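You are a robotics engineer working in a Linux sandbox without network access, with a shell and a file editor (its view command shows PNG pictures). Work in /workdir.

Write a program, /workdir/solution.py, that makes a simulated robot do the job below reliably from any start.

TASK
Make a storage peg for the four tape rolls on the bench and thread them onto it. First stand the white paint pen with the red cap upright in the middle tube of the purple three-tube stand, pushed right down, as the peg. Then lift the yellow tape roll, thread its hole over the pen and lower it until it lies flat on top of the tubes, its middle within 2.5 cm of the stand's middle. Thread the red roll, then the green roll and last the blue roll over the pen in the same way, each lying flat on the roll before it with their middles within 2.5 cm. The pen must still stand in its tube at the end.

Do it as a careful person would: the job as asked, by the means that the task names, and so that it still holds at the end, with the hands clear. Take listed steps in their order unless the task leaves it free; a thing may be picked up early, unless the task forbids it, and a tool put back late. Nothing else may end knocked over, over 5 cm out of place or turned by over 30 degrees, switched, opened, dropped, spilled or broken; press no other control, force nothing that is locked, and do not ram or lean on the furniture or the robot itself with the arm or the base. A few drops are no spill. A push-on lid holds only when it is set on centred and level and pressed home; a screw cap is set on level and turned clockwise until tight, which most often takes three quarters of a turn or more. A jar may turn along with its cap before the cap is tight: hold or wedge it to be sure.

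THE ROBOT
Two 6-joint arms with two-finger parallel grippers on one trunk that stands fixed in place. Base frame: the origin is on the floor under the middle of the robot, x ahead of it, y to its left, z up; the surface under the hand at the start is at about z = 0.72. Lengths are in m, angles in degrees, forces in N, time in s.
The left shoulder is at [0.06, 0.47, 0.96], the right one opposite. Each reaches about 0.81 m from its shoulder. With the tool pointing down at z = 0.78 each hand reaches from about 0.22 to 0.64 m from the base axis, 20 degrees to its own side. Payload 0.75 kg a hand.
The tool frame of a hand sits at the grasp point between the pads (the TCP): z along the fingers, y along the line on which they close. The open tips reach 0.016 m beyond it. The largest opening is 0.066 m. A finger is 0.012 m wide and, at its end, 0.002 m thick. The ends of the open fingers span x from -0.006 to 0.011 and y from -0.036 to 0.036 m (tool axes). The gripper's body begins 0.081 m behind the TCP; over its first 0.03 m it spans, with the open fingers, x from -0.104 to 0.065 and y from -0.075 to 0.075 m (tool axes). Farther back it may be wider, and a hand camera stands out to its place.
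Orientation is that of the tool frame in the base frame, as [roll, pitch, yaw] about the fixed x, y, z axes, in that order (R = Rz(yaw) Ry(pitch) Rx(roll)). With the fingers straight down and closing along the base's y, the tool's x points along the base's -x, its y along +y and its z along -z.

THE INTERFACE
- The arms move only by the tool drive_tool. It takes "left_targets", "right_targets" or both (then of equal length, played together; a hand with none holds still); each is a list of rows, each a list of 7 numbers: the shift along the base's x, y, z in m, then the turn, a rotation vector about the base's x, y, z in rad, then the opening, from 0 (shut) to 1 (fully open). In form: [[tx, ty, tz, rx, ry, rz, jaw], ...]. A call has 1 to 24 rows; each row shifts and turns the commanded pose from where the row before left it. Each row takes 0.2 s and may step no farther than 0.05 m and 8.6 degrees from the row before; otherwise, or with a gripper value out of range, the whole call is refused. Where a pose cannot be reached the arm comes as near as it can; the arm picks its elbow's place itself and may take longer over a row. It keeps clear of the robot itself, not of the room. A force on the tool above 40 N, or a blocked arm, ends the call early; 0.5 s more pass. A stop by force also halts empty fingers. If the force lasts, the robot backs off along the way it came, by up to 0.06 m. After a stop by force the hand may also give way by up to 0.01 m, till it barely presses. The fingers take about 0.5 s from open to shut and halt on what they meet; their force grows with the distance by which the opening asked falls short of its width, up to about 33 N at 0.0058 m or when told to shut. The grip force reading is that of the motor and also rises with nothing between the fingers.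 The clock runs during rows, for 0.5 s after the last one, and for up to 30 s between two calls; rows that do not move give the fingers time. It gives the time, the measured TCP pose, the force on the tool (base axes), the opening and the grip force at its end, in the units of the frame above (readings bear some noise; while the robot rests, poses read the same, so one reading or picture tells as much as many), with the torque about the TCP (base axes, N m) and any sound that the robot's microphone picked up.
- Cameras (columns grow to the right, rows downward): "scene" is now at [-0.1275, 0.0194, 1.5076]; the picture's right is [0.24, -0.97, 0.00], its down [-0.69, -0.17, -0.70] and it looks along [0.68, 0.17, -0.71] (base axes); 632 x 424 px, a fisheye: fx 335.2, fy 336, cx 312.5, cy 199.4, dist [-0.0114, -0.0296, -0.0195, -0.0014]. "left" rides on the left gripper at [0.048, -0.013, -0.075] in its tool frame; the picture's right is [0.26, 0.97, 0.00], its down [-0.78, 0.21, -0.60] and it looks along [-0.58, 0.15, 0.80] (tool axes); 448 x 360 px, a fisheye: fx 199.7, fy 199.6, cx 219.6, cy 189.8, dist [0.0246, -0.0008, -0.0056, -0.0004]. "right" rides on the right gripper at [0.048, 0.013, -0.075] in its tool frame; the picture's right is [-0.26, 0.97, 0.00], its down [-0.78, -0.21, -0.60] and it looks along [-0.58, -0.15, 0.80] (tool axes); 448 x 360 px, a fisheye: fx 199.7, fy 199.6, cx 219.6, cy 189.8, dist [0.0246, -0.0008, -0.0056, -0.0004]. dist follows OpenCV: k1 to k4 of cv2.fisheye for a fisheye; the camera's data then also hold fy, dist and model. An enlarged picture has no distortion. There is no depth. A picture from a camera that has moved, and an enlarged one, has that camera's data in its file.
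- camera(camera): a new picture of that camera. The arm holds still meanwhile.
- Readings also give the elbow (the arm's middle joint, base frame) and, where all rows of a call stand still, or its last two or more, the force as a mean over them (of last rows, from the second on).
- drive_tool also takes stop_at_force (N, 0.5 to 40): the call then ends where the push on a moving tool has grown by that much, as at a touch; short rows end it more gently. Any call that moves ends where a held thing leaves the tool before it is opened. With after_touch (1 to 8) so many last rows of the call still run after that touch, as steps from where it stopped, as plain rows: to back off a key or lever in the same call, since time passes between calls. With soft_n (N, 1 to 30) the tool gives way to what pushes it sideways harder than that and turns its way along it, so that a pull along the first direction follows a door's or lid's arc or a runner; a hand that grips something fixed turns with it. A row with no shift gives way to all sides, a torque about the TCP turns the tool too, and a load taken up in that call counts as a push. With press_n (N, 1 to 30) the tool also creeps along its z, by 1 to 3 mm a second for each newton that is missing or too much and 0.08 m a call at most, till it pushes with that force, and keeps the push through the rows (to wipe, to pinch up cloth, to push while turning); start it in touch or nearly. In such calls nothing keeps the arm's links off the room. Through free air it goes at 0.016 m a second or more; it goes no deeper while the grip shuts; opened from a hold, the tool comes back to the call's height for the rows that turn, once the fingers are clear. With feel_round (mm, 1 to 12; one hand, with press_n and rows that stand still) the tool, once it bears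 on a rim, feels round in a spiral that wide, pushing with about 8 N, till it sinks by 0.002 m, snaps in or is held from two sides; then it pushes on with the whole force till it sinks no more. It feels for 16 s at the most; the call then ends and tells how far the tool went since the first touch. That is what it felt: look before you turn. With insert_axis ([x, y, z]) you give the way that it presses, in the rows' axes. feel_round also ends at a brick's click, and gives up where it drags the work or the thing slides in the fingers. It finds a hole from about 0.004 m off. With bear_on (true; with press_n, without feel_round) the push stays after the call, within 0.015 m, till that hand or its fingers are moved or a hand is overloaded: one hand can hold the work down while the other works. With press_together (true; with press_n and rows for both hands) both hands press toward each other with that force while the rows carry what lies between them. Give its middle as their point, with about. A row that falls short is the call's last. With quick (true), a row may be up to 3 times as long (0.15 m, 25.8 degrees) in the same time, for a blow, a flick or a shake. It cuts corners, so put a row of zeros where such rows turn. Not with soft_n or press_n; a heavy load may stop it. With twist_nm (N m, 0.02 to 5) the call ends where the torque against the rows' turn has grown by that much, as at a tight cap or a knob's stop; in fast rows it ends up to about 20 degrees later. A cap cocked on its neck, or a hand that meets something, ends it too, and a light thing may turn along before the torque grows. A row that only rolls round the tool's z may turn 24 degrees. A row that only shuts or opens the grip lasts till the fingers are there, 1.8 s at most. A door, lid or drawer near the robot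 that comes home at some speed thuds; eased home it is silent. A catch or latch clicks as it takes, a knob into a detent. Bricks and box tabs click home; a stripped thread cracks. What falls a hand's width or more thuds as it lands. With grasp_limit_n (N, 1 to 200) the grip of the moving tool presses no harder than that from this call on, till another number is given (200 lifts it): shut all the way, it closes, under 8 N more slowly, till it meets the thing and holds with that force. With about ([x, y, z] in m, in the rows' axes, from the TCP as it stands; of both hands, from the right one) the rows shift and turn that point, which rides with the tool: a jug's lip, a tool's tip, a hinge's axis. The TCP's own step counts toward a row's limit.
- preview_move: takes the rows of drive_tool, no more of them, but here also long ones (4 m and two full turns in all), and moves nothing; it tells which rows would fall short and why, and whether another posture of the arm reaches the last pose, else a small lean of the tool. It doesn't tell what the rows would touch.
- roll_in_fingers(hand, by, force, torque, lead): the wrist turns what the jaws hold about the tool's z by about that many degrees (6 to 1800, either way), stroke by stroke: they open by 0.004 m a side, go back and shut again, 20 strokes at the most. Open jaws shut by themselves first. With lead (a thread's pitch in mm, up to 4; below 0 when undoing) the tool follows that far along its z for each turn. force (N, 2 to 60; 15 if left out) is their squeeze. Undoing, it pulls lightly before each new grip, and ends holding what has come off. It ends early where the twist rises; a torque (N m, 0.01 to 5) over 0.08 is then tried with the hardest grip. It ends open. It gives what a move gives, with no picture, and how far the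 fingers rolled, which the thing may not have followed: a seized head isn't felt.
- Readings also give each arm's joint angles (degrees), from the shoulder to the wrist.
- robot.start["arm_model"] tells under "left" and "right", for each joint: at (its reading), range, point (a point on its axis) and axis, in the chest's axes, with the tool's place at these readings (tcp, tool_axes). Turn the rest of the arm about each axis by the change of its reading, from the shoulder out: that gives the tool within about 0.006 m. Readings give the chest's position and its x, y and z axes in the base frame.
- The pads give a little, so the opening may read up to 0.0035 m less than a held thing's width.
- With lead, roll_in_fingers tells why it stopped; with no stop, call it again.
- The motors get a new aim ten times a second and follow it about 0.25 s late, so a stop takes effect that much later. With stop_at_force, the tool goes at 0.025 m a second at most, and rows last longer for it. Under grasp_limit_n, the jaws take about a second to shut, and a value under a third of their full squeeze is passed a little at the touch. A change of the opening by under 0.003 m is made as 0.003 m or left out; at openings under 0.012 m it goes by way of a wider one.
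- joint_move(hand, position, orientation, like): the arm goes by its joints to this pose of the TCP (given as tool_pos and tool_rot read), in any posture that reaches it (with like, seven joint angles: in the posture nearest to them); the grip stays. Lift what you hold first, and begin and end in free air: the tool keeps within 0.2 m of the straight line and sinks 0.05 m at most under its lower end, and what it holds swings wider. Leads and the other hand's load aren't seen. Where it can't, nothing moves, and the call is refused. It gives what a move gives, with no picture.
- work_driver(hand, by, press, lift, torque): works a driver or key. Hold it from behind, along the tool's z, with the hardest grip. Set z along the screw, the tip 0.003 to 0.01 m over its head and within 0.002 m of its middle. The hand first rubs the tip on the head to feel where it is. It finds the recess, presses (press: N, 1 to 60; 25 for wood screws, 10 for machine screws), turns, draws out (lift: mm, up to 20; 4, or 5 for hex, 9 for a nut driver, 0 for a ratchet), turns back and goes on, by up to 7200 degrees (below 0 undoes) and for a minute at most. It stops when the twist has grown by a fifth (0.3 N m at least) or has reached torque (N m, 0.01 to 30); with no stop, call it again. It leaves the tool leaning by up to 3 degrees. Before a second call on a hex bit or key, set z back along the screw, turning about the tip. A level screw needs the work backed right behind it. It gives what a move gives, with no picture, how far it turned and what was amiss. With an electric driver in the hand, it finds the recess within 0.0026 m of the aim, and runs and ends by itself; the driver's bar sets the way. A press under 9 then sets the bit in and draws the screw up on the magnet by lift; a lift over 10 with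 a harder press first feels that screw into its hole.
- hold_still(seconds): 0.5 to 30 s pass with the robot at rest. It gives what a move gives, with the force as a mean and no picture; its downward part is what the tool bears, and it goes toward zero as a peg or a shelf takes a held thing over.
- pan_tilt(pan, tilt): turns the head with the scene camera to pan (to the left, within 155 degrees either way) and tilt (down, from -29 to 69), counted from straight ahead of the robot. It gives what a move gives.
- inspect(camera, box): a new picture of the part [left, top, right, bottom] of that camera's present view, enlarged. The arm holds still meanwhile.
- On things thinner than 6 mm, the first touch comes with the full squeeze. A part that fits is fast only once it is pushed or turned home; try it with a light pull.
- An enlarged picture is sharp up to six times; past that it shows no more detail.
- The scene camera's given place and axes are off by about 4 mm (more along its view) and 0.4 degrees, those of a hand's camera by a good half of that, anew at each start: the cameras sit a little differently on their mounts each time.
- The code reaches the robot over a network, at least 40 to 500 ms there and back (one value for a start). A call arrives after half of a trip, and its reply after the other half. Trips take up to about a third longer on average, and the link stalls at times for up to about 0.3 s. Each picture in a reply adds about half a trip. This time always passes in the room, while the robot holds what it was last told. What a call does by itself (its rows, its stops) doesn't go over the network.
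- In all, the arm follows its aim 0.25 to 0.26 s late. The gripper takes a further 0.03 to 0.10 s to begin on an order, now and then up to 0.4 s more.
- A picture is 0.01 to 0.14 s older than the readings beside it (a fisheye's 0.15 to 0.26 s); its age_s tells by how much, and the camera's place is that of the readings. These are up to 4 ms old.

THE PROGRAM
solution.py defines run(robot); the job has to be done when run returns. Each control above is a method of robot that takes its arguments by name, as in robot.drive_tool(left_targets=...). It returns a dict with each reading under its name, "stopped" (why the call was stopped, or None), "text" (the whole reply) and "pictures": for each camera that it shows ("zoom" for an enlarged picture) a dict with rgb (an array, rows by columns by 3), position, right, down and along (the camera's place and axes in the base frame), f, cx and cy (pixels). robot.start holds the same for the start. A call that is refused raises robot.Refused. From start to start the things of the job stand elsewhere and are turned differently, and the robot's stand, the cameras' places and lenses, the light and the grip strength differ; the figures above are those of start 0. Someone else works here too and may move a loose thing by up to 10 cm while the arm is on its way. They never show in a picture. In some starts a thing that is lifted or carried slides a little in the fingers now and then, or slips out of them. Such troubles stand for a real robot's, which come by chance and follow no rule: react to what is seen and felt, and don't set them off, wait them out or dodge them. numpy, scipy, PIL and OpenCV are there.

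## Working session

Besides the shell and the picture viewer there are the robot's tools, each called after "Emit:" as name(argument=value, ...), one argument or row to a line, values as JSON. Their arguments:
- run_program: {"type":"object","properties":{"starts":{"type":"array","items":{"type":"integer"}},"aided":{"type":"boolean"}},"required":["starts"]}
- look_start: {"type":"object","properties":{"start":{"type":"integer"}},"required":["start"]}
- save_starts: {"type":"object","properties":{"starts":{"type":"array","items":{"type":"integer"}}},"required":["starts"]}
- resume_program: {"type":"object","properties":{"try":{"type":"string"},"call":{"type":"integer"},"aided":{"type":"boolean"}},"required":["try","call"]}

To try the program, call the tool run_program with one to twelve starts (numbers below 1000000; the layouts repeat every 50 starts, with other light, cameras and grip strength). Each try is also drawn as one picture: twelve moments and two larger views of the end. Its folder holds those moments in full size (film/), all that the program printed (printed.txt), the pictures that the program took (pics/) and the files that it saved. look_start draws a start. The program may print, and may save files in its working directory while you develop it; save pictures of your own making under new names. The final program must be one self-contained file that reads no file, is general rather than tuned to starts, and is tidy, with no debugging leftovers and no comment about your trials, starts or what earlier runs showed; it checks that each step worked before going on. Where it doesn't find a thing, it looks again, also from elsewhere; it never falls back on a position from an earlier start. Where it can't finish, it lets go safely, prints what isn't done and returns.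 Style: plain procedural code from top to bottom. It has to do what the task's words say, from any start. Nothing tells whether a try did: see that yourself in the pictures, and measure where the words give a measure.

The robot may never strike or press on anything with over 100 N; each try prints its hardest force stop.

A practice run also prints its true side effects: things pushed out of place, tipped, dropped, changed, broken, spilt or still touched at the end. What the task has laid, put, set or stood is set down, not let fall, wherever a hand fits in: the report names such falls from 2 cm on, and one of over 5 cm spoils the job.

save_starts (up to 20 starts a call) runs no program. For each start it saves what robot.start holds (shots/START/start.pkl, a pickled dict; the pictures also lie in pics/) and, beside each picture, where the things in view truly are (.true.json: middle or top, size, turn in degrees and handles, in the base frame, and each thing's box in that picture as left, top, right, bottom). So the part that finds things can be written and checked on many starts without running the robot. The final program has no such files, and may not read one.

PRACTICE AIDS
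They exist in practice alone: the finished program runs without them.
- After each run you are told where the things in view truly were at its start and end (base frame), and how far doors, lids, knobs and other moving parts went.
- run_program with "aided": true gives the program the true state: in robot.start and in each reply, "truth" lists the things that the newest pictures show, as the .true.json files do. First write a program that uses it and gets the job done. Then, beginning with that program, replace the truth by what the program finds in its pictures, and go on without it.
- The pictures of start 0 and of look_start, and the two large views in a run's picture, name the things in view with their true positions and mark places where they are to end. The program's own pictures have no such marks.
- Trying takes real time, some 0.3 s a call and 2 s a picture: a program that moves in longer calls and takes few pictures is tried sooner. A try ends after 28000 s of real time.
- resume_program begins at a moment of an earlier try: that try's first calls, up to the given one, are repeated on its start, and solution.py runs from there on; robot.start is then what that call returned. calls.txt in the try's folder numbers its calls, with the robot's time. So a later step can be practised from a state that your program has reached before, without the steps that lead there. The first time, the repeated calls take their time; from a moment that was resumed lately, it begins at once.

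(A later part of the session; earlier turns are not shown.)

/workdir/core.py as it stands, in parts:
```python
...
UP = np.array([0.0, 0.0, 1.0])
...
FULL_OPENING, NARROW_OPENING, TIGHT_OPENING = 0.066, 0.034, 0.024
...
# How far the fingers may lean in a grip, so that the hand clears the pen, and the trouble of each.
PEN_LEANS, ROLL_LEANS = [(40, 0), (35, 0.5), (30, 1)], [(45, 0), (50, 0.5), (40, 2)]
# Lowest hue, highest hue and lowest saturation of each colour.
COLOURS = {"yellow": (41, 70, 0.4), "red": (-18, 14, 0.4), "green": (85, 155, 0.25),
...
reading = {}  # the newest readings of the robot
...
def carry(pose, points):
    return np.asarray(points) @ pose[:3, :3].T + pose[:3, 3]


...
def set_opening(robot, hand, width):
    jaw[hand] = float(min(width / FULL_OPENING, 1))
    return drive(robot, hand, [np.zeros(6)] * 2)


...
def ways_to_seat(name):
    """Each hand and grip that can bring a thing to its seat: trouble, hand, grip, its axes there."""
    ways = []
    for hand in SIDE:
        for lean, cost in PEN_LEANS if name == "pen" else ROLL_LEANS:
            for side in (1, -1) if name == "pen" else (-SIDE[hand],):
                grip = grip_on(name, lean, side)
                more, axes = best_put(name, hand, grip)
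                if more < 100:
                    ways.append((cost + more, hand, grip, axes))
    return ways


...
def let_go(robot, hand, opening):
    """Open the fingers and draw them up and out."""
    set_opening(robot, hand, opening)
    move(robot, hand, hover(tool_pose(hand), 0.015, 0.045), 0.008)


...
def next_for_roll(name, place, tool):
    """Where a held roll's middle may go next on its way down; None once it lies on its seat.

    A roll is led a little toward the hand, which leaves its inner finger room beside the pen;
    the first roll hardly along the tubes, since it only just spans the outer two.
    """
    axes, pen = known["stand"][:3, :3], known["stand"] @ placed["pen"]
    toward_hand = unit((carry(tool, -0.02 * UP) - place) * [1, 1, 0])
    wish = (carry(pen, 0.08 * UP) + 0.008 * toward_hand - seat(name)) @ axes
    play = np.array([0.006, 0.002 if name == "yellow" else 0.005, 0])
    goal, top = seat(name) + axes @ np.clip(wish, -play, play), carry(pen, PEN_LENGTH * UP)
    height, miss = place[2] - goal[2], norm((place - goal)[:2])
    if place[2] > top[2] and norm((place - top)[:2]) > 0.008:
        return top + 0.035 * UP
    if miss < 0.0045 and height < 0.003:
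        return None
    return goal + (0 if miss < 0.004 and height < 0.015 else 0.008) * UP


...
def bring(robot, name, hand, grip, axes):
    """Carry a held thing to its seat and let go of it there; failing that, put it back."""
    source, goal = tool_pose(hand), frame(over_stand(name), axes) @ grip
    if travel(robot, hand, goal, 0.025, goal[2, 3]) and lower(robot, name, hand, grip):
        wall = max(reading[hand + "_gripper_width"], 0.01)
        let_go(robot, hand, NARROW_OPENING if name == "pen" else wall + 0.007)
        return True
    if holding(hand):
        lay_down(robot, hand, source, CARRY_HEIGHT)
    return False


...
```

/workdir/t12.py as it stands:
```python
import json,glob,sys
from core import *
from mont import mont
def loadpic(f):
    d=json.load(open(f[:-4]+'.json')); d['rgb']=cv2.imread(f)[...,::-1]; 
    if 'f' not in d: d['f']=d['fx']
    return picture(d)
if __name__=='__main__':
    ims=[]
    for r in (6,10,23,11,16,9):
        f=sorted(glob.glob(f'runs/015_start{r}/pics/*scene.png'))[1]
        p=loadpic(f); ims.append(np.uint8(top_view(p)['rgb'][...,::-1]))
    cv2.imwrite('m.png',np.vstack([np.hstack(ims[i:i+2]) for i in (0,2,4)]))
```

```bash
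cd /workdir; python3 - <<'EOF'
s=open('core.py').read()
s=s.replace('''PEN_LEANS, ROLL_LEANS = [(40, 0), (35, 0.5), (30, 1)], [(45, 0), (50, 0.5), (40, 2)]
''','''LEANS = {"pen": [(40, 0), (35, 0.5), (30, 1)], "yellow": [(50, 0), (45, 2), (40, 5)],
         **dict.fromkeys(["red", "green", "blue"], [(45, 0), (50, 0.5), (40, 2)])}
''')
s=s.replace('for lean, cost in PEN_LEANS if name == "pen" else ROLL_LEANS:','for lean, cost in LEANS[name]:')
s=s.replace("carry(tool, -0.02 * UP) - place","carry(tool, -0.03 * UP) - place")
s=s.replace('''        wall = max(reading[hand + "_gripper_width"], 0.01)
        let_go(robot, hand, NARROW_OPENING if name == "pen" else wall + 0.007)
        return True
''','''        width = reading[hand + "_gripper_width"]
        opening = NARROW_OPENING if name == "pen" else max(width, 0.01) + 0.007
        # Fingers that spring open at once would knock the pen aslant.
        for step in np.arange(width + 0.0035, opening - 0.003, 0.0035)[:2]:
            set_opening(robot, hand, step)
        let_go(robot, hand, opening)
        return True
''')
open('core.py','w').write(s)
EOF
cat t17.py; cat t15.py
```

```text
import sys; S=sys.argv[1:]; sys.argv=sys.argv[:1]
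from t15 import *
for s in map(int,S) if S else range(40):
    known.clear(); placed.clear(); known.update(layout(s)); out=[]; t0=time.time(); room[:]=1
    if 'pen' not in known or 'stand' not in known: print(s,'missing'); continue
    for name in ('pen',*ROLLS):
        ways=ways_to_seat(name); cost,hand,grip,heading,axes=plan(name,known[name],ways)
        g=gap_to(carry(lie_of(name,known[name],heading)@grip,GRIPPER),set(known)-{name})
        out.append(report(name)+f' g{g*1000:.0f}'); known.pop(name); placed[name]=inv(known['stand'])@frame(seat(name))
    print(s,' | '.join(out),f'{time.time()-t0:.0f}s')
import sys,glob,time,core
from core import *
from t12 import loadpic
from t9 import layout
np.set_printoptions(precision=2,suppress=True,linewidth=200)
FR=[0.3]
def report(name):
    ways=ways_to_seat(name); cost,hand,grip,heading,axes=plan(name,known[name],ways)
    o=f"{name} {cost:.0f}"
    if hand: 
        z=(axes@grip[:3,:3])[:,2]; o+=f" {hand[0]} h{heading} put{np.degrees(np.arctan2(z[1],z[0])):.0f}/{np.degrees(np.arccos(-z[2])):.0f}"
    if cost>15:
        sh=plan_shift(name,ways,FR[0],min(cost,100))
        if sh is None: o+=' NOSHIFT'
        else:
            c2=plan(name,sh[3],ways)
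            o+=f" SHIFT {sh[0]} gz{sh[1][:3,2]} h{sh[2]} c{best_pick(name,known[name],sh[0],sh[1])[0]:.0f} to {sh[3][:2,3]} then {c2[0]:.0f} {c2[1]}"
    return o
for s in map(int,sys.argv[1:]):
    known.clear(); placed.clear(); known.update(layout(s)); out=[]; t0=time.time()
    views['scene']=loadpic(sorted(glob.glob(f'runs/*_start{s}/pics/0[01]?_scene.png'))[-1])
    FR[0]=survey("pen"); print(FR)
    for name in ('pen',*ROLLS):
        out.append(report(name)); known.pop(name); placed[name]=inv(known['stand'])@frame(seat(name))
    print(s,' | '.join(out),f'{time.time()-t0:.0f}s')
```

```bash
cd /workdir; python3 t17.py | cut -d'|' -f1,2 | cut -c1-170
```

```text
0 pen 5 l h0 put-80/50 g30 | yellow 5 l h30 put-70/50 g48 
1 pen 8 l h0 put-80/60 g22 | yellow 6 l h-80 put-80/50 g62 
2 pen 4 l h0 put-80/50 g75 | yellow 5 l h-80 put-75/50 g34 
3 pen 8 l h0 put-80/60 g66 | yellow 7 l h-100 put-75/50 g75 
4 pen 8 l h0 put-80/60 g81 | yellow 6 l h-80 put-80/50 g23 
5 pen 9 l h0 put-80/60 g79 | yellow 6 l h-90 put-80/50 g51 
6 pen 262 r h0 put80/60 SHIFT right gz[-0.97  0.    0.26] h0 c5 to [ 0.42 -0.33] then 4 right g42 | yellow 7 l h-90 put-80/50 g74 
7 pen 8 l h0 put-80/60 g19 | yellow 5 l h10 put-75/50 g58 
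8 pen 8 l h0 put-80/60 g52 | yellow 8 l h-80 put-80/45 g9 
9 pen 4 l h0 put-80/50 g49 | yellow 5 l h40 put-75/50 g73 
10 pen 5 l h0 put-75/50 g109 | yellow 6 l h40 put-65/50 g141 
11 pen 25 l h0 put-80/60 NOSHIFT g-2 | yellow 6 l h-90 put-80/50 g53 
12 pen 5 l h0 put-80/50 g97 | yellow 5 l h-80 put-70/50 g20 
13 pen 8 r h0 put80/60 g94 | yellow 6 r h40 put75/50 g95 
14 pen 8 l h0 put-80/60 g71 | yellow 6 l h-90 put-80/50 g43 
15 pen 8 l h0 put-80/60 g39 | yellow 6 l h-80 put-80/50 g26 
16 pen 263 l h0 put-85/60 SHIFT left gz[-0.97  0.    0.26] h0 c4 to [0.42 0.18] then 5 left g96 | yellow 9 l h-90 put-80/45 g9 
17 pen 5 r h0 put80/50 g85 | yellow 6 l h10 put-70/50 g53 
18 pen 8 l h0 put-80/60 g53 | yellow 6 l h-80 put-75/50 g44 
19 pen 8 l h0 put-80/60 g80 | yellow 6 l h-90 put-80/50 g56 
20 pen 5 r h0 put80/50 g79 | yellow 7 l h30 put-35/50 g90 
21 pen 8 l h0 put-80/60 g71 | yellow 6 l h-90 put-80/50 g38 
22 pen 5 l h0 put-80/50 g26 | yellow 5 l h40 put-70/50 g145 
23 pen 4 l h0 put-75/50 g104 | yellow 5 l h-80 put-70/50 g28 
24 pen 5 r h0 put75/50 g97 | yellow 5 l h20 put-70/50 g118 
25 pen 8 r h0 put80/60 g91 | yellow 5 l h30 put-75/50 g97 
26 pen 263 r h0 put80/60 SHIFT left gz[-0.97  0.    0.26] h0 c5 to [0.39 0.24] then 5 left g88 | yellow 8 l h-100 put-85/50 g25 
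27 pen 8 l h0 put-80/60 g94 | yellow 6 l h-90 put-80/50 g59 
28 pen 8 l h0 put-80/60 g26 | yellow 5 l h-80 put-80/50 g26 
29 pen 262 l h0 put-80/60 SHIFT left gz[-0.97  0.    0.26] h0 c4 to [0.39 0.27] then 6 left g53 | yellow 8 l h-100 put-80/50 g12 
30 pen 8 l h0 put-80/60 g74 | yellow 7 l h-90 put-80/50 g9 
31 pen 8 r h0 put80/60 g92 | yellow 5 l h30 put-75/50 g117 
32 pen 8 l h0 put-80/60 g71 | yellow 6 l h-80 put-80/50 g28 
33 pen 8 l h0 put-80/60 g71 | yellow 5 l h-80 put-75/50 g30 
34 pen 8 l h0 put-80/60 g95 | yellow 5 l h40 put-75/50 g39 
35 pen 8 l h0 put-80/60 g75 | yellow 6 l h-80 put-80/50 g12 
36 pen 8 r h0 put80/60 g84 | yellow 5 l h10 put-80/50 g49 
37 pen 5 l h0 put-80/50 g75 | yellow 5 l h40 put-70/50 g139 
38 pen 263 r h0 put85/60 SHIFT left gz[-0.97  0.    0.26] h0 c5 to [0.39 0.21] then 6 left g68 | yellow 6 l h-90 put-85/50 g28 
39 pen 4 l h0 put-80/50 g67 | yellow 5 l h-80 put-75/50 g43 
```

```bash
cd /workdir && wc -l core.py && sed -n 1,420p core.py
```

```text
1003 core.py
"""Stand the paint pen in the stand's middle tube and thread the four tape rolls onto it.

Poses are 4 x 4 matrices in the base frame. Things are measured by fitting their outlines to
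enlarged pictures. A hand is steered onto a thing by its own camera; what it holds is steered
to its place by the other hand's camera and the scene camera, both lined up on the stand.
"""
import cv2
import numpy as np
from numpy.linalg import inv, norm
from scipy.ndimage import distance_transform_edt
from scipy.spatial.transform import Rotation

BENCH = 0.72
UP = np.array([0.0, 0.0, 1.0])
SIDE = {"left": -1, "right": 1}
OTHER = {"left": "right", "right": "left"}
FULL_OPENING, NARROW_OPENING, TIGHT_OPENING = 0.066, 0.034, 0.024
CARRY_HEIGHT = 0.92
# The front and the top of the robot's own deck.
DECK_FRONT, DECK_TOP = 0.186, 0.835
# Cross-sections of the gripper: z in the tool frame, and its extent toward +x, -x and each y.
GRIPPER_SECTIONS = [(0.016, 0.008, 0.006, 0.021), (-0.005, 0.01, 0.008, 0.024),
                    (-0.025, 0.011, 0.018, 0.03), (-0.045, 0.016, 0.028, 0.04),
                    (-0.068, 0.057, 0.028, 0.04), (-0.082, 0.057, 0.028, 0.07),
                    (-0.1, 0.05, 0.1, 0.07), (-0.12, 0.04, 0.106, 0.06),
                    (-0.14, 0.035, 0.1, 0.05), (-0.17, 0.035, 0.04, 0.04)]
GRIPPER = np.array([[(front if np.cos(a) > 0 else back) * np.cos(a), side * np.sin(a), z]
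                    for z, front, back, side in GRIPPER_SECTIONS for a in np.arange(20) * np.pi / 10])
# The middles of the cells, 1 cm wide, into which the space over the bench is divided.
CELLS = np.moveaxis(np.mgrid[0.1:0.8:0.01, -0.8:0.8:0.01, BENCH:BENCH + 0.2:0.01], 0, -1)

# Rolls in their order: outer radius, outer radius of the card core, height. Origin in the middle.
ROLLS = {"yellow": (0.045, 0.035, 0.02), "red": (0.045, 0.035, 0.02),
         "green": (0.045, 0.035, 0.02), "blue": (0.048, 0.0375, 0.012)}
# The stand has its origin under its middle and its tubes along y.
TUBE_TOP, TUBE_FLOOR, TUBE_PITCH = 0.048, 0.008, 0.05
# The pen has its origin at its foot and z toward the cap.
PEN_LENGTH, PEN_RADIUS, PEN_GRIP = 0.1355, 0.0081, 0.07
# How far the fingers may lean in a grip, so that the hand clears the pen, and the trouble of each.
LEANS = {"pen": [(40, 0), (35, 0.5), (30, 1)], "yellow": [(50, 0), (45, 2), (40, 5)],
         **dict.fromkeys(["red", "green", "blue"], [(45, 0), (50, 0.5), (40, 2)])}
# Lowest hue, highest hue and lowest saturation of each colour.
COLOURS = {"yellow": (41, 70, 0.4), "red": (-18, 14, 0.4), "green": (85, 155, 0.25),
           "blue": (205, 243, 0.35), "purple": (246, 295, 0.33)}

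reading = {}  # the newest readings of the robot
way = {}      # for each hand, the way in which each joint turned last
jaw = {}      # for each hand, the opening asked last
views = {}    # for each camera, a whole picture; a hand camera's pose is that in its tool frame
known = {}    # for the stand and each loose thing, the pose at which it was seen last
placed = {}   # for each thing that is in its place, its pose in the stand's frame
tried = []    # the tool poses at which a hand has set out to grip the present thing
room = np.ones(CELLS.shape[:3])  # for each cell, its distance from the things not in the job


# ---------------------------------------------------------------- poses

def frame(position=(0, 0, 0), axes=np.eye(3)):
    pose = np.eye(4)
    pose[:3, :3], pose[:3, 3] = axes, position
    return pose


def turn(vector):
    return Rotation.from_rotvec(vector).as_matrix()


def yawed(degrees):
    return turn(np.radians(degrees) * UP)


def unit(vector):
    return vector / max(norm(vector), 1e-12)


def carry(pose, points):
    return np.asarray(points) @ pose[:3, :3].T + pose[:3, 3]


def between(a, b):
    """The shift and the turn, both in base axes, that lead from pose a to pose b."""
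    return np.r_[b[:3, 3] - a[:3, 3], Rotation.from_matrix(b[:3, :3] @ a[:3, :3].T).as_rotvec()]


def moved(pose, step):
    return frame(pose[:3, 3] + step[:3], turn(step[3:]) @ pose[:3, :3])


def raised(pose, height):
    return frame(height * UP) @ pose


def tilt_of(pose):
    return np.degrees(np.arccos(np.clip(pose[2, 2], -1, 1)))


def upright(pose):
    """The pose's axes after the smallest turn that brings its z upward."""
    return turn(unit(np.cross(pose[:3, 2], UP)) * np.radians(tilt_of(pose))) @ pose[:3, :3]


def pointing(heading, lean):
    """Tool axes with the fingers leaning from straight down toward a heading, camera below."""
    return yawed(heading) @ turn([0, np.radians(180 - lean), 0])


# ---------------------------------------------------------------- arms

def shoulder(hand):
    return np.array([0.06, -0.47 * SIDE[hand], 0.96])


def joints(hand, pose):
    """The six joint angles for a tool pose (as for a right arm) and the arm's stretch."""
    wrist = carry(pose, [0, 0, -0.2]) - shoulder(hand)
    upper, fore, kink, stretch = np.hypot(0.0595, 0.3), 0.3, np.arctan2(0.0595, 0.3), norm(wrist)
    at_shoulder, at_elbow = np.arccos(np.clip(
        [(upper**2 + stretch**2 - fore**2) / (2 * upper * stretch),
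         (upper**2 + fore**2 - stretch**2) / (2 * upper * fore)], -1, 1))
    base = np.arctan2(wrist[1], wrist[0])
    lift = np.arctan2(norm(wrist[:2]), wrist[2]) - at_shoulder - kink
    elbow = np.pi - at_elbow + kink
    rest = Rotation.from_euler("ZY", [base, lift + elbow]).as_matrix().T @ pose[:3, :3]
    wrist_angles = [np.arctan2(rest[1, 2], rest[0, 2]), np.arccos(np.clip(rest[2, 2], -1, 1)),
                    np.arctan2(rest[2, 1], -rest[2, 0])]
    return np.degrees([base, lift, elbow, *wrist_angles]), stretch


def pose_at(hand, angles):
    upper = Rotation.from_euler("ZY", angles[:2], degrees=True)
    fore = upper * Rotation.from_euler("Y", angles[2], degrees=True)
    tool = fore * Rotation.from_euler("ZYZ", angles[3:], degrees=True)
    reach = upper.apply([0.0595, 0, 0.3]) + fore.apply(0.3 * UP) + tool.apply(0.2 * UP)
    return frame(shoulder(hand) + reach, tool.as_matrix())


def strain(hand, pose):
    """How awkward a tool pose is; from 100 on the arm cannot take it."""
    angles, stretch = joints(hand, pose)
    wrist = carry(pose, [0, 0, -0.2])
    nearness = np.array([(stretch - 0.52) / 0.078, (0.3 - stretch) / 0.12, (40 - angles[4]) / 26,
                         (angles[4] - 90) / 30, (abs(angles[3]) - 80) / 80,
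                         (abs(angles[5]) - 130) / 36, (angles[1] - 55) / 12,
                         (0.2 - norm(wrist[:2])) / 0.1])
    effort = (stretch / 0.6) ** 2 + (max(stretch - 0.57, 0) / 0.007) ** 2 + (angles[3] / 150) ** 2
    return effort + np.sum(np.maximum(nearness, 0) ** 2) + 100 * np.any(nearness > 1)


def tool_pose(hand):
    axes = Rotation.from_euler("xyz", reading[hand + "_tool_rot"], degrees=True).as_matrix()
    return frame(reading[hand + "_tool_pos"], axes)


def aim_for(hand, pose):
    """The command that holds the tool at a pose: friction makes each joint trail its aim."""
    angles, stretch = joints(hand, pose)
    return pose_at(hand, angles + way[hand] * [0.1, 3.7 * stretch**2, 0.4, 0.2, 0.2, 0.1])


def drive(robot, hand, rows, **options):
    """Play rows of shifts and turns; False if the robot stopped early."""
    for first in range(0, len(rows), 24):
        targets = [[*map(float, row), jaw[hand]] for row in rows[first:first + 24]]
        try:
            reading.update(robot.drive_tool(**{hand + "_targets": targets}, **options))
        except robot.Refused:
            return False
        if reading["stopped"]:
            return False
    return True


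def follow(robot, hand, path):
    """Lead the tool from where it is through a list of poses."""
    angles, aim, rows = joints(hand, tool_pose(hand))[0], aim_for(hand, tool_pose(hand)), []
    for pose in path:
        before, angles = angles, joints(hand, pose)[0]
        way[hand] = np.where(abs(angles - before) > 0.06, np.sign(angles - before), way[hand])
        step, aim = between(aim, aim_for(hand, pose)), aim_for(hand, pose)
        parts = 1 + int(max(norm(step[:3]) / 0.049, norm(step[3:]) / 0.148))
        rows += [step / parts] * parts
    return drive(robot, hand, rows)


def line(start, goal, pace):
    step = between(start, goal)
    count = 1 + int(max(norm(step[:3]) / pace, norm(step[3:]) / 0.1))
    return [moved(start, step * (i + 1) / count) for i in range(count)]


def arc(hand, start, goal, pace):
    """A path on which the joints turn evenly while the tool's height changes evenly too."""
    a, b = joints(hand, start)[0], joints(hand, goal)[0]
    count = 1 + int(max(norm(between(start, goal)[:3]) / pace, max(abs(b - a)) / (200 * pace)))
    shares = np.arange(1, count + 1) / count
    path = [pose_at(hand, a + share * (b - a)) for share in shares]
    heights = start[2, 3] + shares * (goal[2, 3] - start[2, 3])
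    return [raised(pose, height - pose[2, 3]) for pose, height in zip(path, heights)]


def move(robot, hand, goal, pace=0.02):
    return follow(robot, hand, line(tool_pose(hand), goal, pace))


def settle(robot, hand, goal, pace=0.008, across=0.0015, down=0.002):
    """Move in a line, and correct until the readings are within the given distances."""
    for _ in range(4):
        if not move(robot, hand, goal, pace):
            return False
        miss = between(tool_pose(hand), goal)
        if norm(miss[:2]) < across and abs(miss[2]) < down:
            break
    return True


def touch_down(robot, hand, lowest, force):
    """Let the tool creep down till it bears on something or has sunk to a height; then ease off."""
    start = tool_pose(hand)
    for count in range(7):
        before = tool_pose(hand)[2, 3]
        if not drive(robot, hand, [np.zeros(6)] * 5, press_n=force, insert_axis=[0, 0, -1]):
            return False
        after = tool_pose(hand)[2, 3]
        if after < lowest or (count and before - after < 0.001):
            break
    way[hand] = np.sign(joints(hand, raised(start, -0.01))[0] - joints(hand, start)[0])
    return move(robot, hand, raised(tool_pose(hand), 0.0008 * force))


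def set_opening(robot, hand, width):
    jaw[hand] = float(min(width / FULL_OPENING, 1))
    return drive(robot, hand, [np.zeros(6)] * 2)


def holding(hand):
    return jaw[hand] == 0 and 0.003 < reading[hand + "_gripper_width"] < 0.022


def at_height(pose, height):
    return raised(pose, max(height - pose[2, 3], 0))


def travel(robot, hand, goal, pace=0.04, height=CARRY_HEIGHT):
    """Go straight up, and then across to above a goal, clear of the things on the bench."""
    start = at_height(tool_pose(hand), height)
    rise = line(tool_pose(hand), start, pace / 2) if tool_pose(hand)[2, 3] < height - 0.01 else []
    return follow(robot, hand, rise + arc(hand, start, at_height(goal, height), pace))


def park(robot, hand):
    """Take a hand up and to its own side, out of the way and out of the scene camera's view."""
    goal = frame([0.33, -0.48 * SIDE[hand], 0.98], pointing(15 * SIDE[hand], 10))
    if norm(between(tool_pose(hand), goal)[:3]) > 0.05:
        travel(robot, hand, goal)


# ---------------------------------------------------------------- pictures

def picture(data):
    axes = np.c_[data["right"], data["down"], data["along"]]
    return {"rgb": np.asarray(data["rgb"], np.float32), "dist": data.get("dist"),
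            "pose": frame(data["position"], Rotation.from_matrix(axes).as_matrix()),
            "f": np.array([data["f"], data.get("fy", data["f"])]),
            "centre": np.array([data["cx"], data["cy"]])}


def project(pic, points):
    local = carry(inv(pic["pose"]), np.atleast_2d(points))
    if pic["dist"] is None:
        return pic["centre"] + pic["f"] * local[:, :2] / np.maximum(local[:, 2:], 0.01)
    radius = norm(local[:, :2], axis=1, keepdims=True) + 1e-12
    angle = np.arctan2(radius, local[:, 2:])
    bent = angle * np.polyval([*pic["dist"][::-1], 1], angle**2)
    return pic["centre"] + pic["f"] * local[:, :2] * bent / radius


def whole_view(robot, camera):
    pic = picture(robot.camera(camera=camera)["pictures"][camera])
    mount = pic["pose"] if camera == "scene" else inv(tool_pose(camera)) @ pic["pose"]
    views[camera] = {**pic, "pose": mount}
    return pic


def close_view(robot, camera, things, margin=14):
    """An enlarged picture of some things, given by name and pose; None if they are out of view."""
    view = dict(views[camera])
    if camera != "scene":
        view["pose"] = tool_pose(camera) @ view["pose"]
    points = np.vstack([carry(pose, outline) for name, pose in things.items()
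                        for _, _, outline in outlines(name, pose, view)])
    pixels, size = project(view, points), view["rgb"].shape[1::-1]
    low, high = np.clip([pixels.min(0) - margin, pixels.max(0) + margin], 0, size).astype(int)
    if min(high - low) < 24:
        return None
    try:
        reply = robot.inspect(camera=camera, box=[*low.tolist(), *high.tolist()])
    except robot.Refused:
        return None
    return picture(reply["pictures"]["zoom"])


def top_view(pic):
    """A whole picture, redrawn as if its camera looked straight down on the bench."""
    eye, scale = pic["pose"][:3, 3], 400
    rows, columns = np.mgrid[:280, :640]
    points = np.c_[0.8 - rows.ravel() / scale, 0.8 - columns.ravel() / scale,
                   np.full(rows.size, BENCH)]
    pixels = project(pic, points).reshape(280, 640, 2).astype(np.float32)
    return {"rgb": cv2.remap(pic["rgb"], pixels, None, cv2.INTER_LINEAR), "dist": None,
            "pose": frame(eye, [[0, -1, 0], [-1, 0, 0], [0, 0, -1]]),
            "f": np.full(2, scale * (eye[2] - BENCH)), "centre": scale * (0.8 - eye[1::-1])}


def colour_mask(pic, colour):
    if colour not in pic:
        hue, saturation, value = cv2.split(cv2.cvtColor(
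            cv2.GaussianBlur(pic["rgb"] / 255, (0, 0), 0.7), cv2.COLOR_RGB2HSV))
        low, high, least = COLOURS[colour]
        pic[colour] = np.float32(((hue - low) % 360 < high - low) & (saturation > least)
                                 & (saturation * value > 0.06))
    return pic[colour]


# ---------------------------------------------------------------- outlines of the things

def circle(radius, z, y=0):
    angles = np.linspace(0, 2 * np.pi, 40, endpoint=False)
    return np.c_[radius * np.cos(angles), y + radius * np.sin(angles), np.full(40, z)]


def cylinder(eye, radius, low, high, y=0, faces=(True, True)):
    """The outline of a cylinder along z as seen from eye, with or without its two end faces."""
    half = np.arccos(min(1, radius / np.hypot(eye[0], eye[1] - y)))
    near, far = np.linspace(-half, half, 24), np.linspace(-half, half - 2 * np.pi, 24)
    lower = far if faces[0] and eye[2] < low else near
    upper = far if faces[1] and eye[2] > high else near
    angles = np.r_[lower, upper[::-1]] + np.arctan2(eye[1] - y, eye[0])
    return np.c_[radius * np.cos(angles), y + radius * np.sin(angles), np.repeat([low, high], 24)]


def plate(eye):
    """The outline of the stand's foot, a slab with rounded edges, as seen from eye."""
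    ball = np.vstack([circle(np.cos(a), np.sin(a))[::4] for a in np.linspace(-1.5, 1.5, 7)])
    points = np.vstack([[x, y, z] + 0.0023 * ball for x in (-0.0324, 0.0324)
                        for y in (-0.0724, 0.0724) for z in (0.0023, 0.0053)])
    shadow = (points - eye)[:, :2] / (points - eye)[:, 2:]
    return points[cv2.convexHull(np.float32(1000 * shadow), returnPoints=False)[:, 0]]


def outlines(name, pose, pic):
    """A thing's outlines in its own frame: colour (None: any edge), whether a hole, points.

    The first has the thing's colour; those of another colour belong to what covers the thing.
    """
    eye = carry(inv(pose), pic["pose"][:3, 3])
    if name == "stand":
        places = (-TUBE_PITCH, 0, TUBE_PITCH)
        tubes = [("purple", False, cylinder(eye, 0.0154, TUBE_FLOOR, TUBE_TOP, y)) for y in places]
        mouths = [(None, True, circle(0.011, TUBE_TOP, y)) for y in places]
        covers = [(roll, False, carry(placed[roll], outlines(roll, pose @ placed[roll], pic)[0][2]))
                  for roll in ROLLS if roll in placed]
        return [("purple", False, plate(eye))] + tubes + mouths + covers
    if name in ("pen", "cap"):
        cap = ("red", False, cylinder(eye, 0.0086, 0.096, PEN_LENGTH, faces=(False, True)))
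        band = ("red", False, cylinder(eye, PEN_RADIUS, 0.0775, 0.086, faces=(False, False)))
        barrel = (None, False, cylinder(eye, PEN_RADIUS, 0, 0.0775, faces=(True, False)))
        return [cap] if name == "cap" else [cap, band, barrel]
    radius, core, height = ROLLS[name]
    return [(name, False, cylinder(eye, radius, -height / 2, height / 2)),
            (name, True, circle(core, np.sign(eye[2]) * height / 2))]


def silhouette(parts, pose, pic, corner, size):
    """Where the colour of a thing with these outlines should show in a window of the picture."""
    image = np.zeros(size[::-1], np.float32)
    for colour, hole, outline in parts:
        if colour:
            pixels = np.clip(project(pic, carry(pose, outline)) - corner, -5000, 5000)
            cv2.fillPoly(image, [np.int32(pixels.round())], float(colour == parts[0][0] and not hole))
    return image


def matches(name, pose, pic, count=1):
    """The best shifts of a thing across a picture, by its colour: a list of (score, pose)."""
    parts = outlines(name, pose, pic)
    colour, _, main = parts[0]
    pixels = np.vstack([project(pic, carry(pose, outline)) for _, _, outline in parts])
    depth = carry(inv(pic["pose"]) @ pose, main.mean(0))[2]
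    rim = 1 + int(0.009 * pic["f"][0] / max(depth, 0.05))
    corner = np.maximum(pixels.min(0), -200).astype(int) - rim
    size = np.maximum(np.minimum(pixels.max(0), 850).astype(int) + rim - corner, 8)
    shape = silhouette(parts, pose, pic, corner, size)
    near, far = (cv2.dilate(shape, np.ones((2 * width + 1,) * 2)) for width in (rim // 3, rim))
    shape -= far - near
    mask = np.pad(colour_mask(pic, colour), [(size[1] // 2,) * 2, (size[0] // 2,) * 2])
    scores = cv2.matchTemplate(mask, shape, cv2.TM_CCORR) / max((shape > 0).sum(), 1)
    found = []
    for _ in range(count):
        _, score, _, place = cv2.minMaxLoc(scores)
        shift = (place - size // 2 - corner) * depth / pic["f"]
        found.append((score, frame(pic["pose"][:3, :2] @ shift) @ pose))
        cv2.circle(scores, place, 4 * rim, -1, -1)
    return found


def sample(image, pixels):
    return cv2.remap(image, np.float32(pixels), None, cv2.INTER_LINEAR,
                     borderMode=cv2.BORDER_REPLICATE)


def edges(name, pose, pic, reach):
    """Look across the outlines, reach pixels each way, for their edges in the picture.

    Gives points of the thing, the normals and pixels of their edges, and how many were sought.
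    """
    size = np.array(pic["rgb"].shape[1::-1])
    parts = outlines(name, pose, pic)
    shape = silhouette(parts, pose, pic, 0, size)
    steps = np.arange(-reach - 3, reach + 3.1, 0.5)
    found, sought = [], 0
```

```bash
cd /workdir && sed -n 420,760p core.py
```

```text
    found, sought = [], 0
    for colour, hole, outline in parts:
        if colour != parts[0][0] and (colour or reach > 10):
            continue
        outline = np.vstack([outline, outline[:1]])
        trace = project(pic, carry(pose, outline))
        along = np.r_[0, np.cumsum(norm(np.diff(trace, axis=0), axis=1))]
        spots = np.linspace(0, along[-1] - 1, int(np.clip(along[-1] / 5, 12, 150)), endpoint=False)
        points, ahead = (np.stack([np.interp(spots + lead, along, c) for c in outline.T], 1)
                         for lead in (0, 1))
        pixels = project(pic, carry(pose, points))
        outward = np.sign(cv2.contourArea(np.float32(trace), True)) * (-1 if hole else 1)
        normals = (project(pic, carry(pose, ahead)) - pixels)[:, ::-1] * [outward, -outward]
        normals /= norm(normals, axis=1, keepdims=True) + 1e-12
        lines = pixels[:, None] + steps[:, None] * normals[:, None]
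        colours = sample(pic["rgb"], lines)
        within, without = sample(shape, [pixels - 2 * normals, pixels + 3 * normals]) > 0.5
        if colour:
            inside = sample(colour_mask(pic, colour), lines) > 0.5
            hits = inside[:, 3:-7] & inside[:, 5:-5] & ~inside[:, 6:-4] & ~inside[:, 8:-2]
            open_edge = within & ~without
        else:
            change = colours[:, 7:-3] - colours[:, 4:-6]
            contrast = norm(change, axis=2) + 2 * abs(change[..., 0] - change[..., 2])
            hits = contrast >= np.maximum(contrast.max(1, keepdims=True), 12)
            open_edge = within | (not hole)
        nearest = np.where(hits, abs(steps[5:-5]), np.inf).argmin(1) + 5
        window = nearest[:, None] + np.arange(-4, 5)
        slope = np.take_along_axis(norm(np.diff(colours, axis=1), axis=2) ** 2, window, 1) + 1e-6
        seen = pixels + np.average(steps[window] + 0.25, 1, slope)[:, None] * normals
        good = open_edge & hits.any(1) & np.all((seen > 2) & (seen < size - 3), axis=1)
        found.append(np.c_[points, normals, seen][good])
        sought += open_edge.sum()
    found = np.vstack(found)
    return found[:, :3], found[:, 3:5], found[:, 5:], sought


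def misfits(pose, pics, found):
    return np.concatenate([np.sum((project(pic, carry(pose, points)) - seen) * normals, axis=1)
                           for pic, (points, normals, seen, _) in zip(pics, found)])


def fit(name, guess, pics, shift=0.02, tilt=0.1, yaw=0.3, reaches=(30, 20, 12, 8, 5, 3)):
    """Fit a thing's pose to pictures; shift, tilt and yaw tell how far off the guess may be.

    Gives the pose and the share of the outlines that the pictures bear out.
    """
    trust = np.array([shift] * 3 + [tilt, tilt, yaw]) ** -2.0
    pose = guess
    for reach in reaches:
        found = [edges(name, pose, pic, reach) for pic in pics]
        for sharpness in (4, 6, 8):
            errors, scale = misfits(pose, pics, found), max(0.7, reach / sharpness)
            slopes = np.stack([(misfits(moved(pose, 1e-5 * step), pics, found) - errors) / 1e-5
                               for step in np.eye(6)], 1)
            weighted = slopes.T / (2 * scale * (1 + (errors / scale) ** 2)) ** 2
            pose = moved(pose, -np.linalg.solve(weighted @ slopes + np.diag(trust),
                                                weighted @ errors + trust * between(guess, pose)))
    return pose, np.sum(abs(misfits(pose, pics, found)) < 1.5) / max(sum(f[3] for f in found), 1)


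def locate(name, guess, pics, least, **limits):
    """A thing's pose in pictures that may show it some way off a guess; None if it is not there.

    Least is the share of its outlines that has to show.
    """
    pics = [pic for pic in pics if pic is not None]
    if not pics:
        return None
    starts = [guess] + [matches(name, guess, pic)[0][1] for pic in pics]
    pose, share = max((fit(name, start, pics, **limits) for start in starts), key=lambda r: r[1])
    return pose if share >= least else None


# ---------------------------------------------------------------- finding things

def lying(name, heading, x=0.4, y=0):
    """The pose of a thing that lies on the bench with its middle at x, y, turned to a heading."""
    if name == "pen":
        middle = frame([x, y, BENCH + PEN_RADIUS], yawed(heading) @ turn([0, -np.pi / 2, 0]))
        return middle @ frame(-PEN_LENGTH / 2 * UP)
    return frame([x, y, BENCH + (ROLLS[name][2] / 2 if name in ROLLS else 0)], yawed(heading))


def barrel_shows(pose, pic):
    """The share of the pen's barrel that is whiter than the bench on both sides of it."""
    points = [[0, y, z] for y in (0, -0.018, 0.018) for z in np.linspace(0.008, 0.068, 10)]
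    colours = sample(pic["rgb"], project(pic, carry(pose, points)).reshape(3, 10, 2))
    tint = np.ptp(colours, axis=2) / (colours.max(2) + 1)
    blue = colours[..., 2] / (colours[..., 0] + 1)
    return np.mean((tint[0] < 0.2) & (blue[0] > blue[1:].max(0) + 0.02))


def candidates(name, top):
    """The likeliest poses of a thing in a top view of the bench, the best first."""
    headings = {"pen": range(0, 360, 5), "stand": range(-90, 90, 10)}.get(name, [0])
    scored = [(score * (barrel_shows(pose, top) if name == "pen" else 1), pose)
              for heading in headings for score, pose in matches(name, lying(name, heading), top, 6)]
    poses = []
    for score, pose in sorted(scored, key=lambda match: -match[0]):
        if score > 0.2 and all(norm(between(pose, other)[:3]) > 0.05 for other in poses):
            poses.append(pose)
    return poses[:3]


def search(robot, name, camera):
    """Look over the bench for a thing and check the likeliest places in enlarged pictures."""
    for guess in candidates(name, top_view(whole_view(robot, camera))):
        pose = locate(name, guess, [close_view(robot, camera, {name: guess})], 0.45,
                      shift=0.01, tilt=0.01 if name == "stand" else 0.1)
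        if pose is not None:
            known[name] = pose
            return True
    return False


def find(robot, name):
    """Search with the scene camera, and then with the hands' cameras from several places."""
    if search(robot, name, "scene"):
        return True
    for x, y, lean in ((0.3, 0.1, -25), (0.42, 0.15, 0), (0.36, 0.42, -10)):
        for hand in ("right", "left"):
            jaw[hand] = 1.0
            travel(robot, hand, frame([x, -y * SIDE[hand], 0.93], pointing(20 * SIDE[hand], lean)))
            found = search(robot, name, hand)
            park(robot, hand)
            if found:
                return True
    return search(robot, name, "scene")


def posts(name, pose):
    """A thing as a few upright posts: the middle of each one's top, and the radius of each."""
    if name == "stand":
        parts = [(carry(pose, [[0, y, TUBE_TOP] for y in (-0.045, 0, 0.045)]), [0.04] * 3)]
        parts += [posts(other, pose @ placed[other]) for other in placed]
        return [np.concatenate(column) for column in zip(*parts)]
    if name == "pen":
        return carry(pose, np.outer(np.linspace(0.01, 0.13, 6), UP)) + PEN_RADIUS * UP, [0.013] * 6
    return carry(pose, [ROLLS[name][2] / 2 * UP]), ROLLS[name][:1]


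def clutter_mask(top):
    """Where a top view shows things on the bench other than the known ones; x of the bench's front."""
    colours = np.log(cv2.GaussianBlur(top["rgb"], (0, 0), 1.5) + 8)
    row = int(project(top, known["stand"][:3, 3])[0, 1])
    change = colours - np.median(colours[row - 20:row + 30, 160:480], axis=(0, 1))
    contrast = cv2.morphologyEx(colours[..., 2], cv2.MORPH_GRADIENT, np.ones((3, 3)))
    mask = np.float32((np.ptp(change, axis=2) > 0.11) | (change.mean(2) < -0.55) | (contrast > 0.2))
    last_row = np.flatnonzero(mask[:, 160:480].mean(1) < 0.5).max(initial=row)
    mask[last_row - 10:] = 0
    for name, pose in known.items():
        for point, radius in zip(*posts(name, pose)):
            ends = np.int32(project(top, [point, [*point[:2], BENCH]]))
            cv2.line(mask, *ends.tolist(), 0, int(900 * max(radius + 0.01, 0.04)))
    mask = cv2.morphologyEx(mask, cv2.MORPH_CLOSE, np.ones((5, 5)))
    return cv2.morphologyEx(mask, cv2.MORPH_OPEN, np.ones((7, 7))), 0.8 - last_row / 400


def survey(name):
    """Note where the rolls other than the named one lie, and what else stands on the bench.

    A cell counts as filled if it and all the cells under it are in line with some clutter.
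    Gives the x of the bench's front.
    """
    top = top_view(views["scene"])
    for other in set(ROLLS) - {name, *placed}:
        score, known[other] = matches(other, lying(other, 0), top)[0]
        if score < 0.5:
            del known[other]
    pixels = project(top, CELLS.reshape(-1, 3)).reshape(len(CELLS), -1, 2)
    mask, front = clutter_mask(top)
    in_line = sample(mask, pixels).reshape(room.shape) > 0.5
    filled = np.logical_and.accumulate(in_line, axis=2) & (CELLS[..., 2] < BENCH + 0.115)
    room[:] = 0.01 * distance_transform_edt(~filled) - 0.003
    return front


def stand_views(robot, hand, things):
    """Pictures of the stand and some things by the scene camera and a hand's camera.

    The stand's pose is taken anew from the first, and the hand camera's pose from the stand.
    """
    scene = close_view(robot, "scene", {"stand": known["stand"], **things})
    stand = locate("stand", known["stand"], [scene], 0.5, tilt=0.003)
    if stand is not None:
        known["stand"] = stand
    elif not search(robot, "stand", "scene"):
        return []
    side = close_view(robot, hand, {"stand": known["stand"], **things})
    stand = locate("stand", known["stand"], [side], 0.5)
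    if stand is None:
        return [scene]
    return [scene, {**side, "pose": known["stand"] @ inv(stand) @ side["pose"]}]


# ---------------------------------------------------------------- grips and places

def grip_on(name, lean, side):
    """The tool's pose in the frame of a thing that it holds.

    Side tells on which side a roll is held by its wall, or which way round the pen is held.
    """
    if name == "pen":
        axes = turn([0, np.pi / 2, 0]) @ pointing(0, lean) @ yawed(90 - 90 * side)
        tip = np.array([0.001 - PEN_RADIUS, 0, PEN_GRIP])
        return frame(tip - axes @ [0.011 if side * lean > 0 else -0.006, 0, 0.016], axes)
    radius, core, height = ROLLS[name]
    axes = pointing(0, lean)
    tip = np.array([0.2 * height * np.tan(np.radians(lean)), side * (radius + core - 0.005) / 2,
                    0.002 - height / 2])
    return frame(tip - axes @ [0.011 if lean > 0 else -0.006, 0, 0.016], axes)


def seat(name):
    """Where a thing's origin is to end."""
    if name == "pen":
        return carry(known["stand"], TUBE_FLOOR * UP)
    heights = [size[2] for size in ROLLS.values()][:list(ROLLS).index(name) + 1]
    return carry(known["stand"], (TUBE_TOP + sum(heights) - heights[-1] / 2) * UP)


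def over_stand(name):
    """Where a thing's origin waits, clear of the stand and the pen, before it is lowered."""
    height = TUBE_TOP + 0.035 if name == "pen" else TUBE_FLOOR + PEN_LENGTH + 0.06
    return carry(known["stand"], height * UP)


def lie_of(name, pose, heading):
    """A lying thing's frame for a grip: a roll's x to the heading, the pen's x upward."""
    side = unit(np.cross(pose[:3, 2], UP if name == "pen" else yawed(heading)[:, 0]))
    return frame(pose[:3, 3], np.c_[np.cross(side, pose[:3, 2]), side, pose[:3, 2]])


def hover(grasp, back, height):
    return raised(grasp @ frame(-back * UP), height)


def gap_to(points, names):
    """The least distance of some points from the clutter and the named things."""
    cells = np.clip(np.int32((points - CELLS[0, 0, 0]) / 0.01 + 0.5), 0, np.array(room.shape) - 1)
    gaps = [room[tuple(cells.T)].min()]
    for tops, radii in (posts(name, known[name]) for name in names):
        apart = points[:, None] - tops
        gaps.append(np.maximum(norm(apart[..., :2], axis=2) - radii, apart[..., 2]).min())
    return min(gaps)


def trouble(hand, pose, names):
    """How awkward a tool pose is and how close to the deck and other things; 100 is too much."""
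    points = carry(pose, GRIPPER)
    deck = np.maximum(points[:, 0] - DECK_FRONT, points[:, 2] - DECK_TOP).min() - 0.008
    gap = min(deck, gap_to(points, names))
    beyond = np.max((points[:, 0] - pose[0, 3])[points[:, 2] < BENCH + 0.1], initial=0)
    return (strain(hand, pose) + (max(0.02 - gap, 0) / 0.012) ** 2 + 15 * (gap < 0)
            + 100 * (deck < 0) + (max(beyond - 0.04, 0) / 0.03) ** 2)


def on_stand(name, pose):
    """Whether a thing is in the middle tube or round the pen, however well it sits."""
    return norm((pose[:3, 3] - seat(name))[:2]) < 0.03 and pose[2, 3] > seat(name)[2] - 0.006


def off_seat(name, pose):
    """How far across a thing is from what bears it; the first roll has less play along the tubes."""
    under = [frame()] + [placed[roll] for roll in ROLLS if roll in placed]
    x, y = (inv(known["stand"]) @ pose - under[-1])[:2, 3]
    return np.hypot(x, 2.5 * y if name == "yellow" else y)


def best_pick(name, pose, hand, grip):
    """The trouble of taking a lying thing by a grip, and the heading at which it is least."""
    others = set(known) - {name, "stand" if on_stand(name, pose) else name}
    options = []
    for heading in [0] if name == "pen" else SIDE[hand] * np.arange(-40, 111, 10):
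        grasp = lie_of(name, pose, heading) @ grip
        repeats = sum(norm(old[:3] - grasp[:3]) < 0.5 and norm(old[:, 3] - grasp[:, 3]) < 0.03
                      for old in tried)
        options.append((trouble(hand, grasp, others) + trouble(hand, hover(grasp, 0.03, 0.04), others)
                        + strain(hand, at_height(grasp, CARRY_HEIGHT)) + 3 * repeats
                        + abs(heading - 50 * SIDE[hand]) / 100, heading))
    return min(options)


def best_put(name, hand, grip):
    """The trouble of bringing a held thing to its seat, and its axes with which it is least."""
    others = set(known) - {name, "stand"}
    facing = np.degrees(np.arctan2(grip[1, 2], grip[0, 2]))
    options = []
    for heading in np.arange(20, 111, 5):
        axes = yawed(SIDE[hand] * heading - facing)
        options.append((trouble(hand, frame(seat(name), axes) @ grip, others)
                        + strain(hand, frame(over_stand(name), axes) @ grip)
                        + ((heading - 65) / 50) ** 2, axes))
    return min(options, key=lambda option: option[0])


def ways_to_seat(name):
    """Each hand and grip that can bring a thing to its seat: trouble, hand, grip, its axes there."""
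    ways = []
    for hand in SIDE:
        for lean, cost in LEANS[name]:
            for side in (1, -1) if name == "pen" else (-SIDE[hand],):
                grip = grip_on(name, lean, side)
                more, axes = best_put(name, hand, grip)
                if more < 100:
                    ways.append((cost + more, hand, grip, axes))
    return ways


def plan(name, pose, ways):
    """The best way to take a thing from a pose to its seat: trouble, hand, grip, heading, axes."""
    options = [(np.inf, None, None, None, None)]
    for cost, hand, grip, axes in ways:
        more, heading = best_pick(name, pose, hand, grip)
        options.append((cost + more, hand, grip, heading, axes))
    return min(options, key=lambda option: option[0])


def plan_shift(name, ways, front, limit):
    """A way to lay a thing where it can be taken well: hand, grip, heading and its new pose.

    None if all the ways are more trouble than the limit.
    """
    others = set(known) - {name}
    spots = [lying(name, heading, x, y) for x in np.arange(front + 0.06, known["stand"][0, 3], 0.025)
             for y in np.arange(-0.3, 0.31, 0.03)
             for heading in (range(-90, 91, 30) if name == "pen" else [0])]
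    start = posts(name, known[name])[0].mean(0)
    options = []
    for spot in spots:
        points, radii = posts(name, spot)
        gap = gap_to(points * [1, 1, 0], others) - radii[0]
        if gap > 0.012 and points[:, 0].max() < known["stand"][0, 3] + 0.02:
            options.append((10 * norm(points.mean(0) - start) + (max(0.04 - gap, 0) / 0.015) ** 2, spot))
    picks = [(*best_pick(name, known[name], hand, grip), hand, grip) for hand in SIDE
             for grip in (grip_on(name, lean, side) for lean in (-15, 20) for side in (1, -1))]
    best = (limit, None)
    for cost, spot in sorted(options, key=lambda option: option[0]):
        if cost > best[0]:
            break
```

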